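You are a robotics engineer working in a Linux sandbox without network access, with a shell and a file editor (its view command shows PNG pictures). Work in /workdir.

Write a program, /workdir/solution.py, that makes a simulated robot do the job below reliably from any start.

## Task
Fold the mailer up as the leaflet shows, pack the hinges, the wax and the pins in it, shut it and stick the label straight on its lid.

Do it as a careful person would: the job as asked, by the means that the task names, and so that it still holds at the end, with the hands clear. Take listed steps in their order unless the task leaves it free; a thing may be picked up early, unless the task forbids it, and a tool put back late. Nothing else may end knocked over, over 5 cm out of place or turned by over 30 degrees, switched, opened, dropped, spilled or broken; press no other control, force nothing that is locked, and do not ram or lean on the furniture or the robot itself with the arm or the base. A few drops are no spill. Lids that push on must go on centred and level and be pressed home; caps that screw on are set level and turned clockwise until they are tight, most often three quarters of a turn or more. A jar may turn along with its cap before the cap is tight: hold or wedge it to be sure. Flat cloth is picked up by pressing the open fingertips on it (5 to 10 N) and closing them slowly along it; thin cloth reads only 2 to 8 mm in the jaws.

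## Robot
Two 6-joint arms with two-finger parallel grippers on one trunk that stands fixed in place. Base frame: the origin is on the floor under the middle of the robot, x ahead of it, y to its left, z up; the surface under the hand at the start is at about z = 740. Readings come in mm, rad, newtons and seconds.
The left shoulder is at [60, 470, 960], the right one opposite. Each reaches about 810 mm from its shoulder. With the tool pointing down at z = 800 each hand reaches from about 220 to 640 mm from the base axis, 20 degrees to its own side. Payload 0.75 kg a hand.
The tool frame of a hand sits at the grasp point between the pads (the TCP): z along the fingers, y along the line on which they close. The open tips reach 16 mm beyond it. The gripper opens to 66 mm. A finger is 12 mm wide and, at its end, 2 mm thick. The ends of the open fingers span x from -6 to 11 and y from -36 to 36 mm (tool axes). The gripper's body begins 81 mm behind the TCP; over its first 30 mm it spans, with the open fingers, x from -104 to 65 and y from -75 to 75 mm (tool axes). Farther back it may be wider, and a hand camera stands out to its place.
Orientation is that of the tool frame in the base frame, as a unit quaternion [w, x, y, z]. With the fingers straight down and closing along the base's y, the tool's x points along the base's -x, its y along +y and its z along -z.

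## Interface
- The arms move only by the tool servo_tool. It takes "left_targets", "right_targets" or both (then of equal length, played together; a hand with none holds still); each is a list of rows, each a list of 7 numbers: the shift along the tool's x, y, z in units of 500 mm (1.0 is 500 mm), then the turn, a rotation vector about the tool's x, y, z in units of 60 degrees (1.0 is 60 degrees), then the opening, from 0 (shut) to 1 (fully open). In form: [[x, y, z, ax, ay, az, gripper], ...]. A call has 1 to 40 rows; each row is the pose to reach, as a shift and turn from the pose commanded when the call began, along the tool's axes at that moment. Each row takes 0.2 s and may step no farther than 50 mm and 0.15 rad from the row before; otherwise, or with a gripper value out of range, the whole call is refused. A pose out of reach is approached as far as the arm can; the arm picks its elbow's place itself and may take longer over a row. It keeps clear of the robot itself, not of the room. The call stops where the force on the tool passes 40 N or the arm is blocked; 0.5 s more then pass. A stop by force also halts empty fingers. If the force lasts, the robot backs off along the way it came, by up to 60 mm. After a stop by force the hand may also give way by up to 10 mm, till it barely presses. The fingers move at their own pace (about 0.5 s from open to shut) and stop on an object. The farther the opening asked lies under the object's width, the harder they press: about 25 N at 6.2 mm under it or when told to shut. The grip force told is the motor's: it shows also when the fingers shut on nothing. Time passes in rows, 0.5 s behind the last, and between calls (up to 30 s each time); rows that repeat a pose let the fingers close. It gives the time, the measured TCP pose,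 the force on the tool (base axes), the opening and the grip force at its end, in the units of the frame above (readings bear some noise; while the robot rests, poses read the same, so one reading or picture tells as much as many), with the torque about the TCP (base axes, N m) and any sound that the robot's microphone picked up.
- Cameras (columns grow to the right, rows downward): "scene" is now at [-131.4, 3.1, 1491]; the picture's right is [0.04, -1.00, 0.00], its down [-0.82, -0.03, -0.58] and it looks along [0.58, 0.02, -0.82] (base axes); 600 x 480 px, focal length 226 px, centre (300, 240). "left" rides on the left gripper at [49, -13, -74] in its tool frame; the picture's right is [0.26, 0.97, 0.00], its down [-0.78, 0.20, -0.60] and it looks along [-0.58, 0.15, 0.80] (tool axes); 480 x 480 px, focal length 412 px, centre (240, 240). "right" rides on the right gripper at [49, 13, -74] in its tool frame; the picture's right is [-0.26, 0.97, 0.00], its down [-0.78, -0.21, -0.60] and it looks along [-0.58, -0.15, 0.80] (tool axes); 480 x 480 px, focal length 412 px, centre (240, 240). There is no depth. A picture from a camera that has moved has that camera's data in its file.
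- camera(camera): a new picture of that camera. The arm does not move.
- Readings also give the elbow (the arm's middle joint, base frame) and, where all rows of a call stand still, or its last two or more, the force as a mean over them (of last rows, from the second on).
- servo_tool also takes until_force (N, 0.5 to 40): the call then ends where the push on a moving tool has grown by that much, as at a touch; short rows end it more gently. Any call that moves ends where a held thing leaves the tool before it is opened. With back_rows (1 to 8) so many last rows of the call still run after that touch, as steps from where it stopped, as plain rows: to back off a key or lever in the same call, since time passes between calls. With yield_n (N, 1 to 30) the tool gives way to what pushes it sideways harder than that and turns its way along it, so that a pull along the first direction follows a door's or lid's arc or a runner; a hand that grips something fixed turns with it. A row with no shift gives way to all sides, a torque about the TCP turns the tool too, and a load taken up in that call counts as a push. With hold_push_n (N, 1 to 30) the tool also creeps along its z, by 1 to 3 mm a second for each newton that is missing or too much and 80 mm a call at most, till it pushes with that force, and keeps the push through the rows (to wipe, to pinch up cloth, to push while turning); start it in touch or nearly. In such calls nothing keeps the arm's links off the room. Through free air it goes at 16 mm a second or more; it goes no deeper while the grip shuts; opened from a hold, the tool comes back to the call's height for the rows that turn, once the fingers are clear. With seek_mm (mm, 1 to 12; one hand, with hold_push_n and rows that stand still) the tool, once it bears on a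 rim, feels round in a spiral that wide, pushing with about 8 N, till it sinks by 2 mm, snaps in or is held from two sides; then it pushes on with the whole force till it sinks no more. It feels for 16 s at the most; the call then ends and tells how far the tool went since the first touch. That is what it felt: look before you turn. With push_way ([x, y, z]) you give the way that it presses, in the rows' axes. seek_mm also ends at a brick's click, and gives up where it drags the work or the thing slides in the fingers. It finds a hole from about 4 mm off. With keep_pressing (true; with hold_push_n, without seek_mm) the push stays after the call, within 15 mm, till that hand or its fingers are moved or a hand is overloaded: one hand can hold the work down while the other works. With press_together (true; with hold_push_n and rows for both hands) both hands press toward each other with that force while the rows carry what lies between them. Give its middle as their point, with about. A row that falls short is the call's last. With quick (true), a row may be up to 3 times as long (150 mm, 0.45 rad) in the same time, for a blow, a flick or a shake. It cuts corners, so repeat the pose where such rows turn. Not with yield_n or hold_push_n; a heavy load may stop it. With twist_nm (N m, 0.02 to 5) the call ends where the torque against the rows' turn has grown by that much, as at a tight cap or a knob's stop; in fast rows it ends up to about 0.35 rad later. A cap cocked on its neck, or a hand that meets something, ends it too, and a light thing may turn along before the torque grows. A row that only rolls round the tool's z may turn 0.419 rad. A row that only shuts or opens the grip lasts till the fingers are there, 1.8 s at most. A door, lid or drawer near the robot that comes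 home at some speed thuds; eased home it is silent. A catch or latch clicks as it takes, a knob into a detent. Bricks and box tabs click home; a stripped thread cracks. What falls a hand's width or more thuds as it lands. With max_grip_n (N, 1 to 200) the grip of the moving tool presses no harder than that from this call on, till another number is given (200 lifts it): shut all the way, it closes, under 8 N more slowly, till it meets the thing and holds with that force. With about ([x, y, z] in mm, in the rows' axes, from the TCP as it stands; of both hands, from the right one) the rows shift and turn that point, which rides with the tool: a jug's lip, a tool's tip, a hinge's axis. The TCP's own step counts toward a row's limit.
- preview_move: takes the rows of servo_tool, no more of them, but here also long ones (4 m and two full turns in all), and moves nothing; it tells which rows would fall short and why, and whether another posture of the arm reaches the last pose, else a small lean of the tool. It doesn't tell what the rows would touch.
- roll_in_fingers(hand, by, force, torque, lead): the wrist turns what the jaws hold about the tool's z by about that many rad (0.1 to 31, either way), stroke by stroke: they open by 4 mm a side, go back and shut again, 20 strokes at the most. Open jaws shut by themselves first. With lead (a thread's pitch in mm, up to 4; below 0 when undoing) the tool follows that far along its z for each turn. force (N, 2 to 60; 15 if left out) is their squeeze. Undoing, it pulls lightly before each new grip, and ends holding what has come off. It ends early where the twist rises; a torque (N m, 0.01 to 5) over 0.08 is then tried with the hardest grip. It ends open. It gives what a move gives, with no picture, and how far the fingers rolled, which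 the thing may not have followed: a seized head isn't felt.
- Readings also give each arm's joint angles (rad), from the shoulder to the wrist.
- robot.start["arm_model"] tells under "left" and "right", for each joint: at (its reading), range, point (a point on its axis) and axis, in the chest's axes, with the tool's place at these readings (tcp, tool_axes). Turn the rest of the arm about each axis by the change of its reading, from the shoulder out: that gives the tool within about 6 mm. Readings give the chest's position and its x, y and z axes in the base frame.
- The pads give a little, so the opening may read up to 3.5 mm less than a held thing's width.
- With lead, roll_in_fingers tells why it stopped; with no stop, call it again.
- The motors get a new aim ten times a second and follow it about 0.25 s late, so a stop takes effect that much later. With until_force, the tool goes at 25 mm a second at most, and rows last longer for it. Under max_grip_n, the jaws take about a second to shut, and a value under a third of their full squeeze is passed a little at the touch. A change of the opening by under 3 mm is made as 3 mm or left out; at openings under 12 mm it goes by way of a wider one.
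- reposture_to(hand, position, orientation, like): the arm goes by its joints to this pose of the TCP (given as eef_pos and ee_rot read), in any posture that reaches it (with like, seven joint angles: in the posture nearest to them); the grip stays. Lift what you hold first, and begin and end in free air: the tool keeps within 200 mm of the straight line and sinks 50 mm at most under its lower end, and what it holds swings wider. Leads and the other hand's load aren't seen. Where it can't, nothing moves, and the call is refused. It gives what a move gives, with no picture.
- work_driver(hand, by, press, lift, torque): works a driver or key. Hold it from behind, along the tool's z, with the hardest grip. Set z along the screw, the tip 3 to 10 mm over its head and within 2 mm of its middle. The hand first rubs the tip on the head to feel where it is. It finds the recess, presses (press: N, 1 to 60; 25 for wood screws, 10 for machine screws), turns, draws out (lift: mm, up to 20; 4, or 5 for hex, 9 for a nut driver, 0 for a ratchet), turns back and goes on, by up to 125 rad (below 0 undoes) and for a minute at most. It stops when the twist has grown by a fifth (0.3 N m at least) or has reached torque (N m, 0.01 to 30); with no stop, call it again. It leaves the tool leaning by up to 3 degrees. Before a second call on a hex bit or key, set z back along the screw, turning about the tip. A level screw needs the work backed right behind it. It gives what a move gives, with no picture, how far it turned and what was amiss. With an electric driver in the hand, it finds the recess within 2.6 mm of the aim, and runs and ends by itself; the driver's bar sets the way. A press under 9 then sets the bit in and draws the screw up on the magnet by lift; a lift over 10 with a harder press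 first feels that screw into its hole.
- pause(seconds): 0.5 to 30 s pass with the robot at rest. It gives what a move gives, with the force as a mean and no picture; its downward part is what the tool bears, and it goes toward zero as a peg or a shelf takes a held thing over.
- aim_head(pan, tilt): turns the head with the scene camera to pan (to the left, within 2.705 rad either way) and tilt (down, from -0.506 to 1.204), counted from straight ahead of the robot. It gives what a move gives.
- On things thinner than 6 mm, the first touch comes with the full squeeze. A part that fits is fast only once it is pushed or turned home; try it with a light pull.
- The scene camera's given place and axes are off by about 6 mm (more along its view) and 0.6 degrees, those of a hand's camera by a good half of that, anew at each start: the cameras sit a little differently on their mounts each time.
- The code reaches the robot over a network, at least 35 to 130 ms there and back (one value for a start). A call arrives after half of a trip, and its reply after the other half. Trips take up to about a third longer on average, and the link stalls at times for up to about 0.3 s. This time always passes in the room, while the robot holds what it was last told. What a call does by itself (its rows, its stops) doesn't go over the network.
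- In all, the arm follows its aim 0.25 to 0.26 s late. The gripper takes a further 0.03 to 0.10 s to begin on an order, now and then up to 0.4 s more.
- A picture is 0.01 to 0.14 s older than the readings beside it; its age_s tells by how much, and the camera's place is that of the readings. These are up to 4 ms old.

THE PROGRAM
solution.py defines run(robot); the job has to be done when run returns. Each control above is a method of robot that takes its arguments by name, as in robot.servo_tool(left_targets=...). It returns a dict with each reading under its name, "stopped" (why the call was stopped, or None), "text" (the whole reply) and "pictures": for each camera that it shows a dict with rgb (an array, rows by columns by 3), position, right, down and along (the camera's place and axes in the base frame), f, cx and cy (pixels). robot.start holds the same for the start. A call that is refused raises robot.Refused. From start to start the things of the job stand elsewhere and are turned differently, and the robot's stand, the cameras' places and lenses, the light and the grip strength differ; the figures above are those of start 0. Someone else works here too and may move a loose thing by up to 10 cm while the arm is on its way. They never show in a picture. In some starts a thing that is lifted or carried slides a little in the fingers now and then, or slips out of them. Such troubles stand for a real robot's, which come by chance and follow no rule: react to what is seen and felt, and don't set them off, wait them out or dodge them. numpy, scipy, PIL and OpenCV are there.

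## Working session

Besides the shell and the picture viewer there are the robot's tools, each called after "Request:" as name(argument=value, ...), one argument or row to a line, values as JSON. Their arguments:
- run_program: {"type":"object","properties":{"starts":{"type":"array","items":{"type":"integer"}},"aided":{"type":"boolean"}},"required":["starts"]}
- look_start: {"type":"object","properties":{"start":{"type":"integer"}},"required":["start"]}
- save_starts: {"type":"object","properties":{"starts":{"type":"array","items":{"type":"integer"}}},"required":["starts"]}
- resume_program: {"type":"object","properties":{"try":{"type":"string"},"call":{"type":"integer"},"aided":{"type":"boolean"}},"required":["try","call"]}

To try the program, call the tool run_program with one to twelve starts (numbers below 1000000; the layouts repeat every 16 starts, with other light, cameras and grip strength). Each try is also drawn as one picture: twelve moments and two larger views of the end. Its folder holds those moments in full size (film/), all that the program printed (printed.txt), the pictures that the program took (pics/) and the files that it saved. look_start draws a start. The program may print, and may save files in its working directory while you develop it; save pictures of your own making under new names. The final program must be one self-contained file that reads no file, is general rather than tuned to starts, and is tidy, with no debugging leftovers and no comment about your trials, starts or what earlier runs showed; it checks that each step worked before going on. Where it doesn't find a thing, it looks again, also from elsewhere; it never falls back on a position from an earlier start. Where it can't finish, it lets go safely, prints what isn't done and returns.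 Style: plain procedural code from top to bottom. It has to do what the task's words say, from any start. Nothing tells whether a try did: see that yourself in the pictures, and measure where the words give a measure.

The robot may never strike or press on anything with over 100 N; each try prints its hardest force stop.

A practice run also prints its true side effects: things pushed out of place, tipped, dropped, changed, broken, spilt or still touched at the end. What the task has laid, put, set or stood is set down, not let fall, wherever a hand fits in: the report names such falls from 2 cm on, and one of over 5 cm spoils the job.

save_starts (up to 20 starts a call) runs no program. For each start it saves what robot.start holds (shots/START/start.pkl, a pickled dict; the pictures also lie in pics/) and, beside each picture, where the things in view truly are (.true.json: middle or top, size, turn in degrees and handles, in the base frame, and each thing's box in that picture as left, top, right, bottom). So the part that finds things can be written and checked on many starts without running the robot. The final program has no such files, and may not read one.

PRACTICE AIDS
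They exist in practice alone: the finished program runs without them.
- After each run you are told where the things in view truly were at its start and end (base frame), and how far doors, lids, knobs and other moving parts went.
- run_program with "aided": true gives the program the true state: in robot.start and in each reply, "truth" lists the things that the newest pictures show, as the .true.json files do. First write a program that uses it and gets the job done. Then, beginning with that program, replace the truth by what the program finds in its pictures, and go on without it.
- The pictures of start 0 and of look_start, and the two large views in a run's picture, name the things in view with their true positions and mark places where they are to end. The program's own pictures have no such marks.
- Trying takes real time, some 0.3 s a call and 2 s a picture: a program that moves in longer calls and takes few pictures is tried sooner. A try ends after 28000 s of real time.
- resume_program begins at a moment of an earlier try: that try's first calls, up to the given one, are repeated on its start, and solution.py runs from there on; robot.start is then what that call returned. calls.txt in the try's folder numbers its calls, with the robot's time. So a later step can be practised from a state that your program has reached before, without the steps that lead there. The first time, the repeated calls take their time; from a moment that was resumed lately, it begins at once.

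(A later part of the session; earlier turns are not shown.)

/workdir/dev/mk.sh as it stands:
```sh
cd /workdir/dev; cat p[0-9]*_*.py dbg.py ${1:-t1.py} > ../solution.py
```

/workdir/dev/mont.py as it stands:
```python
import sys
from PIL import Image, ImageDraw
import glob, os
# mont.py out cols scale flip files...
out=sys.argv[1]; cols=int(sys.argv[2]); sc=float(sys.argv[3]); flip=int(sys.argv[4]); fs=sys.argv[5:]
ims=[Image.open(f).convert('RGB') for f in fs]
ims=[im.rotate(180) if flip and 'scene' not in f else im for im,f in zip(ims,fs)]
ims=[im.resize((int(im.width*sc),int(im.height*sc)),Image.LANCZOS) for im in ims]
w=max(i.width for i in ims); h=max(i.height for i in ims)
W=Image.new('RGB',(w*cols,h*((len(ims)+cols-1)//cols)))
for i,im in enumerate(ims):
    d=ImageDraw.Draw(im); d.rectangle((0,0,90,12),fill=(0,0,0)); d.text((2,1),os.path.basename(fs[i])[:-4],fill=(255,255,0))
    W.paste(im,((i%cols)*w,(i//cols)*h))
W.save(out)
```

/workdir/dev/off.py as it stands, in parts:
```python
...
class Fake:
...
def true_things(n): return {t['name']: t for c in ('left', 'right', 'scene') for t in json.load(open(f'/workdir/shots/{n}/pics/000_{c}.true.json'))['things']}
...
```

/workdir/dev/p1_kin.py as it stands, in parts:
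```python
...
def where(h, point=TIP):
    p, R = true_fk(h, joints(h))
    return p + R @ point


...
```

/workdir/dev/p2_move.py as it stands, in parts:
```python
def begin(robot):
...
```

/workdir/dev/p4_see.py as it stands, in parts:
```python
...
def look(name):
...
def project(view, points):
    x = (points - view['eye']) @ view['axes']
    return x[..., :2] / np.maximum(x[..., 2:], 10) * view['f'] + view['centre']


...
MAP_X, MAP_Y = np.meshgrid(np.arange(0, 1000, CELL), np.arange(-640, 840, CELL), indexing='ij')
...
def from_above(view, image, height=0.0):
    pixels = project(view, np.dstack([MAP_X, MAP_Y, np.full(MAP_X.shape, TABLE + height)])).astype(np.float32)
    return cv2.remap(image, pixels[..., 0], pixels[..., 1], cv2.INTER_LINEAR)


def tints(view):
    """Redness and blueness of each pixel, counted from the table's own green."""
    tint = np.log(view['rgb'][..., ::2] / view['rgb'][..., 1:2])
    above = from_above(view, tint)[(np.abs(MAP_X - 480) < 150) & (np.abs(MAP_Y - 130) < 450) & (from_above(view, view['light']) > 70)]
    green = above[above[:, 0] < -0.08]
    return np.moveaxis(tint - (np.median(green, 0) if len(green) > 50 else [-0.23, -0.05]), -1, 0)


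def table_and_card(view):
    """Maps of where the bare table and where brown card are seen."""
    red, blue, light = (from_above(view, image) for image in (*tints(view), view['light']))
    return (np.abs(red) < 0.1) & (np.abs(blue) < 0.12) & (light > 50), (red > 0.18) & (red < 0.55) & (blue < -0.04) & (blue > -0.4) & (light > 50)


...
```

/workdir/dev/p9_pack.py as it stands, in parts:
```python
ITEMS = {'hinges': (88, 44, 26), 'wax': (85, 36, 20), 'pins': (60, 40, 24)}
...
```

```bash
cd /workdir; python dev/mont.py m.png 4 0.8 0 $(ls runs/098_start0/pics/*left.png | tail -4) $(ls runs/098_start2/pics/*left.png | tail -4); cat > dev/i1.py <<'E'
exec(open('/workdir/dev/off.py').read())
for n in range(16):
    begin(Fake(n)); T = true_things(n); view = look('scene'); red, blue = tints(view); out = []
    for k in ITEMS:
        c = project(view, np.array(T[k]['centre'])).round().astype(int); w = np.s_[c[1] - 10:c[1] + 11, c[0] - 14:c[0] + 15]
        r, b, l = red[w].ravel(), blue[w].ravel(), view['light'][w].ravel()
        s = {'hinges': b - r, 'wax': r - b, 'pins': -r - b}[k]; i = np.argsort(-s)[:25]
        out.append('%s r%5.2f b%5.2f l%3d' % (k, np.median(r[i]), np.median(b[i]), np.median(l[i])))
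    print(n, ' | '.join(out))
E
python dev/i1.py
```

```text
0 hinges r-0.27 b 0.55 l 61 | wax r 0.65 b-0.43 l 62 | pins r-0.21 b-0.19 l 75
1 hinges r-0.48 b 0.50 l 55 | wax r 0.61 b-0.41 l 92 | pins r-0.41 b-0.26 l 49
2 hinges r-0.44 b 0.63 l 40 | wax r 0.60 b-0.40 l 69 | pins r-0.37 b-0.33 l 38
3 hinges r-0.31 b 0.58 l 49 | wax r 0.73 b-0.55 l 69 | pins r-0.34 b-0.26 l 57
4 hinges r-0.37 b 0.54 l 64 | wax r 0.56 b-0.41 l106 | pins r-0.26 b-0.22 l 80
5 hinges r-0.22 b 0.54 l 77 | wax r 0.56 b-0.37 l 65 | pins r-0.31 b-0.24 l 55
6 hinges r-0.25 b 0.49 l 88 | wax r 0.66 b-0.42 l107 | pins r-0.25 b-0.20 l 58
7 hinges r-0.25 b 0.51 l 92 | wax r 0.68 b-0.49 l 88 | pins r-0.27 b-0.20 l 77
8 hinges r-0.46 b 0.64 l 38 | wax r 0.73 b-0.69 l 63 | pins r-0.35 b-0.28 l 53
9 hinges r-0.40 b 0.59 l 37 | wax r 0.67 b-0.49 l 50 | pins r-0.51 b-0.36 l 32
10 hinges r-0.15 b 0.46 l 62 | wax r 0.69 b-0.46 l 61 | pins r-0.26 b-0.26 l 36
11 hinges r-0.59 b 0.63 l 35 | wax r 0.73 b-0.61 l 61 | pins r-0.47 b-0.35 l 42
12 hinges r-0.34 b 0.55 l 60 | wax r 0.70 b-0.55 l 95 | pins r-0.27 b-0.29 l 58
13 hinges r-0.43 b 0.57 l 46 | wax r 0.66 b-0.37 l109 | pins r-0.37 b-0.29 l 44
14 hinges r-0.12 b 0.49 l 90 | wax r 0.57 b-0.35 l 67 | pins r-0.16 b-0.18 l 65
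15 hinges r-0.20 b 0.48 l 87 | wax r 0.46 b-0.23 l151 | pins r-0.32 b-0.30 l 53
```

View /workdir/m.png

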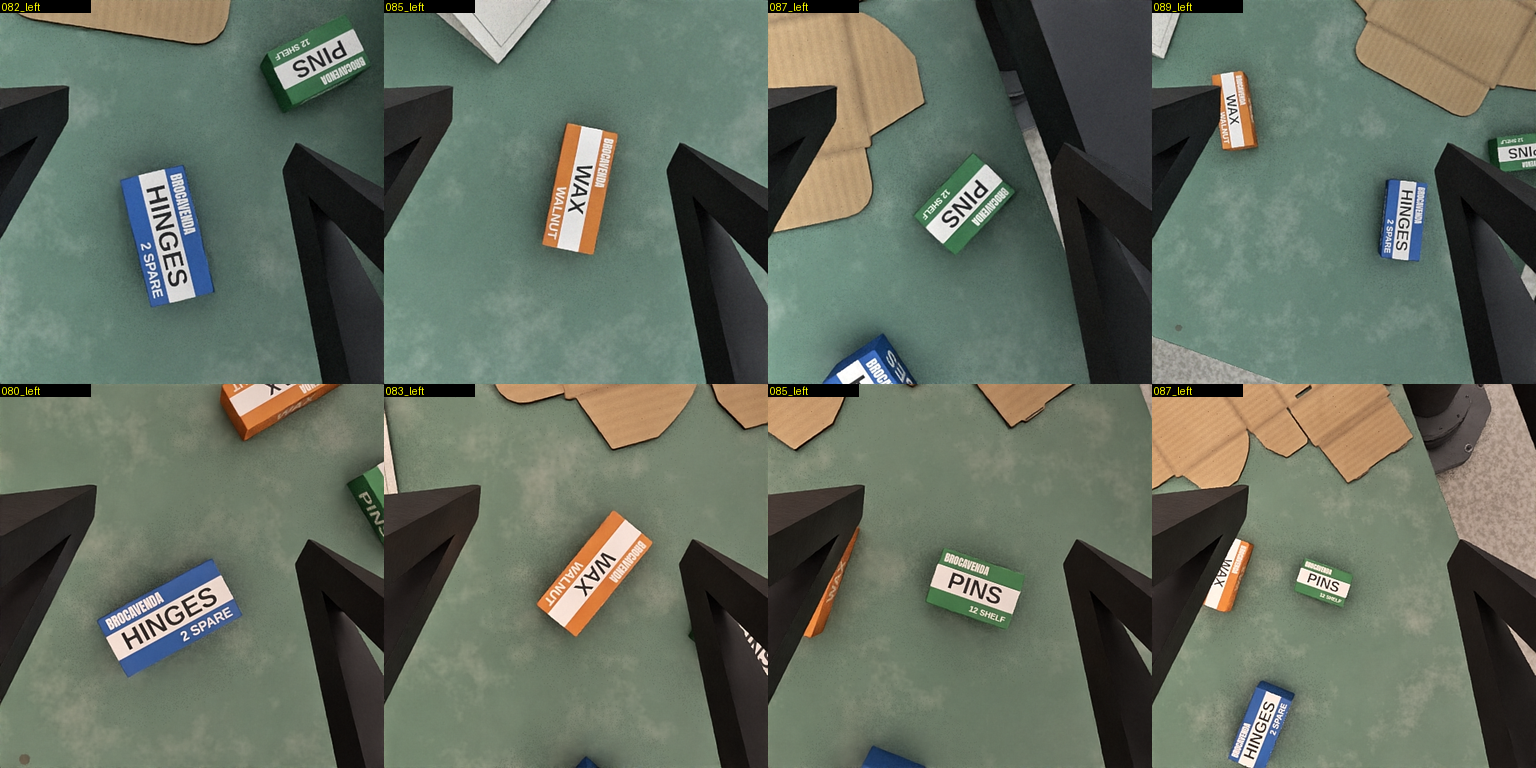

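Request:
save_starts(
  starts=[16,17,18,19,20,21,22,23,24,25,26,27,28,29,30,31],
)

```text
shots/16: start.pkl, pics/000_scene.true.json, pics/000_right.true.json, pics/000_left.true.json
shots/17: start.pkl, pics/000_scene.true.json, pics/000_right.true.json, pics/000_left.true.json
shots/18: start.pkl, pics/000_scene.true.json, pics/000_right.true.json, pics/000_left.true.json
shots/19: start.pkl, pics/000_scene.true.json, pics/000_right.true.json, pics/000_left.true.json
shots/20: start.pkl, pics/000_scene.true.json, pics/000_right.true.json, pics/000_left.true.json
shots/21: start.pkl, pics/000_scene.true.json, pics/000_right.true.json, pics/000_left.true.json
shots/22: start.pkl, pics/000_scene.true.json, pics/000_right.true.json, pics/000_left.true.json
shots/23: start.pkl, pics/000_scene.true.json, pics/000_right.true.json, pics/000_left.true.json
shots/24: start.pkl, pics/000_scene.true.json, pics/000_right.true.json, pics/000_left.true.json
shots/25: start.pkl, pics/000_scene.true.json, pics/000_right.true.json, pics/000_left.true.json
shots/26: start.pkl, pics/000_scene.true.json, pics/000_right.true.json, pics/000_left.true.json
shots/27: start.pkl, pics/000_scene.true.json, pics/000_right.true.json, pics/000_left.true.json
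shots/28: start.pkl, pics/000_scene.true.json, pics/000_right.true.json, pics/000_left.true.json
shots/29: start.pkl, pics/000_scene.true.json, pics/000_right.true.json, pics/000_left.true.json
shots/30: start.pkl, pics/000_scene.true.json, pics/000_right.true.json, pics/000_left.true.json
shots/31: start.pkl, pics/000_scene.true.json, pics/000_right.true.json, pics/000_left.true.json
```

```bash
cd /workdir/dev; python - <<'E'
s=open('p4_see.py').read()
a=s.index('def tints'); b=s.index('def table_and_card')
s=s[:a]+'''def tints(view):
    """Redness and blueness of each pixel, counted from the table's own green."""
    tint = np.log(view['rgb'][..., ::2] / view['rgb'][..., 1:2])
    above = from_above(view, tint)[(np.abs(MAP_X - 480) < 200) & (np.abs(MAP_Y - 130) < 560) & (from_above(view, view['light']) > 70)]
    green = above[(above[:, 0] < -0.08) & (above[:, 1] < 0.12)]
    return np.moveaxis(tint - (np.median(green, 0) if len(green) > 50 else [-0.23, -0.05]), -1, 0)


'''+s[b:]
open('p4_see.py','w').write(s)
E
sh mk.sh; cat > i2.py <<'E'
exec(open('/workdir/dev/off.py').read())
def item_tint(view, name):
    red, blue = tints(view)
    return {'hinges': blue - red - 0.55, 'wax': red - blue - 0.8, 'pins': 3 * np.minimum(-red, -blue) - 0.25}[name] * (view['light'] > 28)
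for n in range(32):
    begin(Fake(n)); T = true_things(n); view = look('scene'); out = []
    for k in ITEMS:
        sc = cv2.GaussianBlur(from_above(view, np.clip(item_tint(view, k), 0, 0.3), 15), (0, 0), 4) * ((MAP_X > 190) & (MAP_X < 720) & (np.abs(MAP_Y - 150) < 600))
        d = np.hypot(MAP_X - T[k]['centre'][0], MAP_Y - T[k]['centre'][1]); i = np.where(d < 60, sc, 0).argmax(); j = np.where(d > 90, sc, 0).argmax()
        out.append('%.3f e%2.0f f %.3f (%3.0f %4.0f)' % (sc.flat[i], d.flat[i], sc.flat[j], MAP_X.flat[j], MAP_Y.flat[j]))
    print('%2d' % n, ' | '.join(out))
E
python i2.py
```

```text
 0 0.037 e45 f 0.001 (288  528) | 0.064 e39 f 0.001 (492  456) | 0.050 e16 f 0.000 (272  420)
 1 0.080 e45 f 0.002 (316  476) | 0.050 e38 f 0.001 (492  448) | 0.087 e24 f 0.000 (408  328)
 2 0.115 e53 f 0.013 (520  512) | 0.049 e56 f 0.006 (500  328) | 0.099 e30 f 0.001 (364  428)
 3 0.055 e37 f 0.001 (224  600) | 0.067 e32 f 0.000 (548  264) | 0.107 e18 f 0.000 (300  436)
 4 0.070 e55 f 0.007 (312  340) | 0.032 e55 f 0.003 (460  372) | 0.087 e26 f 0.000 (576  160)
 5 0.062 e49 f 0.002 (272  352) | 0.042 e56 f 0.005 (548  416) | 0.102 e28 f 0.000 (388  476)
 6 0.033 e51 f 0.003 (288  472) | 0.072 e49 f 0.005 (524  324) | 0.082 e36 f 0.004 (500  424)
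 7 0.047 e39 f 0.001 (232  416) | 0.053 e37 f 0.001 (432  540) | 0.081 e33 f 0.001 (544  136)
 8 0.063 e28 f 0.002 (452  360) | 0.076 e46 f 0.014 (244 -332) | 0.107 e26 f 0.000 (424  368)
 9 0.048 e41 f 0.001 (248  596) | 0.061 e34 f 0.001 (412   12) | 0.115 e33 f 0.002 (400  420)
10 0.027 e33 f 0.000 (640  592) | 0.073 e24 f 0.001 (260 -288) | 0.072 e23 f 0.000 (452  492)
11 0.063 e30 f 0.000 (380  472) | 0.080 e19 f 0.000 (408  452) | 0.134 e23 f 0.000 (664  584)
12 0.073 e36 f 0.001 (384  644) | 0.069 e26 f 0.000 (716  552) | 0.058 e14 f 0.000 (500  376)
13 0.091 e57 f 0.012 (292  384) | 0.051 e42 f 0.002 (276  320) | 0.102 e32 f 0.001 (484  364)
14 0.029 e46 f 0.000 (192  388) | 0.029 e46 f 0.002 (716  588) | 0.059 e37 f 0.001 (348  388)
15 0.029 e41 f 0.001 (280  544) | 0.024 e59 f 0.004 (248  392) | 0.101 e47 f 0.003 (404  392)
16 0.052 e33 f 0.002 (316  368) | 0.078 e31 f 0.001 (716  500) | 0.077 e24 f 0.000 (196  256)
17 0.085 e42 f 0.002 (316  476) | 0.031 e38 f 0.000 (492  448) | 0.083 e24 f 0.000 (424  340)
18 0.064 e28 f 0.000 (500  536) | 0.005 e31 f 0.000 (248 -368) | 0.058 e23 f 0.000 (384  508)
19 0.031 e43 f 0.001 (224  600) | 0.049 e45 f 0.001 (548  224) | 0.084 e22 f 0.000 (300  436)
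20 0.075 e30 f 0.000 (396  500) | 0.027 e27 f 0.000 (460  372) | 0.098 e15 f 0.000 (656  448)
21 0.082 e35 f 0.000 (272  352) | 0.059 e42 f 0.001 (548  416) | 0.093 e16 f 0.000 (484  428)
22 0.029 e19 f 0.002 (392  348) | 0.069 e14 f 0.002 (608  188) | 0.058 e43 f 0.001 (592  320)
23 0.043 e44 f 0.002 (232  416) | 0.075 e37 f 0.004 (424  396) | 0.076 e47 f 0.005 (544  136)
24 0.053 e37 f 0.000 (452  360) | 0.054 e35 f 0.000 (360  500) | 0.096 e19 f 0.000 (472  492)
25 0.101 e45 f 0.004 (196  452) | 0.080 e30 f 0.002 (536  540) | 0.105 e32 f 0.001 (400  420)
26 0.068 e55 f 0.007 (604  416) | 0.065 e49 f 0.002 (304  468) | 0.106 e34 f 0.001 (644  724)
27 0.063 e42 f 0.001 (212  412) | 0.066 e29 f 0.000 (376  448) | 0.111 e34 f 0.001 (560  440)
28 0.068 e56 f 0.007 (428  468) | 0.085 e21 f 0.003 (492  340) | 0.077 e10 f 0.001 (564  220)
29 0.092 e45 f 0.004 (276  404) | 0.072 e43 f 0.002 (268  340) | 0.124 e32 f 0.001 (480  388)
30 0.018 e43 f 0.000 (192  388) | 0.037 e38 f 0.003 (716  588) | 0.078 e37 f 0.001 (348  388)
31 0.053 e34 f 0.001 (280  576) | 0.034 e45 f 0.001 (248  392) | 0.096 e30 f 0.000 (404  392)
```

```bash
cd /workdir; cp -r dev dev_bak1; ls runs/093*/pics | tail -12 | tr '\n' ' '; python dev/mont.py m.png 3 1 0 $(ls runs/093*/pics/*right.png | tail -2) $(ls runs/097*/film/* | tail -1); grep -h -i "slid\|route\|seen" runs/04[3-9]*/printed.txt runs/05[0-9]*/printed.txt runs/06*/printed.txt runs/07*/printed.txt | cut -c1-110 | head -50
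```

```text
1040_left.json 1040_left.png 1046_left.json 1046_left.png 1053_left.json 1053_left.png 1055_left.json 1055_left.png 1057_left.json 1057_left.png 1063_left.json 1063_left.png route 10 [365. -75. -15.]
slid 10/10 l e [-4 -6  1] F [-11   8  26] g 66 2 (366 -68 -14 t0) tuck:24 inner-:16 inner+:20
seen [2.7 1.9 0.7] 121 0.6 0.05
seen [1.7 2.1 0.5] 117 0.49 0.43
seen [ 2.   4.5 -0.1] 164 0.76 0.35
seen [ 2.1  4.4 -0. ] 113 0.52 0.3
seen [ 1.8  3.2 -0.2] 112 0.7 0.4
seen [ 2.2  3.  -0. ] 168 0.67 0.46
seen [2.3 3.4 0.6] 136 0.64 0.29
seen [2.2 2.7 0.7] 195 0.6 0.65
seen [2.  3.4 0.2] 201 0.72 0.37
seen [2.4 2.6 0.2] 208 0.75 0.63
route 15 [335.  -30.   97.5]
slid 4/15 r e [-32  32   7] F [-7 -8  2] g 66 0 (364 -48 -5 t0) front:18 back:74 lid:-18 tuck:21 bear-:-14 inn
seen [ 0.7  1.8 -0. ] 132 0.75 0.53
seen [ 0.8  2.5 -0.2] 150 0.58 0.53
route 14 [335.  -30.   97.5]
slid 2/14 r e [0 0 0] F [-2 -2 13] g 66 0 (366 -47 -6 t0) front:18 back:74 lid:-18 tuck:21 bear-:-14 inner-:16
seen [ 2.3  3.  -0.3] 146 0.55 0.22
seen [ 2.4  3.1 -0.2] 174 0.6 0.33
route 14 [335.  -30.   97.5]
slid 2/14 r e [0 0 0] F [9 7 5] g 66 0 (368 -43 -5 t0) front:18 back:74 lid:-18 tuck:21 bear-:-14 inner-:16 be
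seen [ 2.6  3.2 -0.1] 87 0.4 0.09
seen [ 2.6  2.9 -0. ] 199 0.7 0.3
route 14 [335.  -30.   97.5]
slid 2/14 r e [0 0 0] F [-7 -6 17] g 65 0 (371 -41 -5 t0) front:18 back:74 lid:-18 tuck:21 bear-:-14 inner-:16
seen [2.6 3.3 0.2] 94 0.43 0.13
seen [2.2 3.3 0.1] 153 0.67 0.29
route 14 [335.  -30.   97.5]
slid 2/14 r e [0 0 0] F [7 4 4] g 66 0 (372 -40 -5 t0) front:18 back:74 lid:-18 tuck:21 bear-:-14 inner-:16 be
seen [3.  3.4 0.4] 80 0.42 0.1
seen [2.7 3.3 0.5] 180 0.67 0.21
route 14 [335.  -30.   97.5]
slid 2/14 r e [0 0 0] F [7 7 3] g 66 0 (372 -39 -4 t0) front:18 back:74 lid:-18 tuck:21 bear-:-14 inner-:16 be
seen [ 2.2  3.2 -0.2] 96 0.57 0.34
seen [ 2.1  2.9 -0.1] 200 0.72 0.51
route 14 [350.  -30.   97.5]
slid 2/14 r e [0 0 0] F [8 6 4] g 66 0 (373 -37 -3 t0) front:18 back:74 lid:-18 tuck:21 bear-:-14 inner-:16 be
seen [-1.2  3.  -0.2] 77 0.56 1.51
seen [ 0.9  2.8 -0.4] 182 0.71 1.21
route 14 [335.  -30.   97.5]
slid 2/14 r e [0 0 0] F [3 2 7] g 66 0 (375 -35 -3 t0) front:18 back:75 lid:-18 tuck:21 bear-:-14 inner-:16 be
seen [11.8  3.2 -3.4] 66 0.56 2.13
seen [ 1.2  1.4 -0.2] 138 0.6 2.32
route 14 [335.  -30.   97.5]
slid 6/14 r e [ 22 -12   0] F [-12   4  27] g 66 0 (367 -45 34 t0) front:16 back:74 lid:-19 tuck:21 bear-:-14 
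seen [1.9 4.3 0.3] 134 0.49 0.43
seen [1.6 3.8 0.3] 122 0.71 0.61
route 9 [335.  -30.   97.5]
slid 9/9 r e [  8 -10   2] F [-13   3  18] g 66 0 (358 -30 87 t0) front:16 back:76 lid:-19 tuck:21 bear-:-14 i
```

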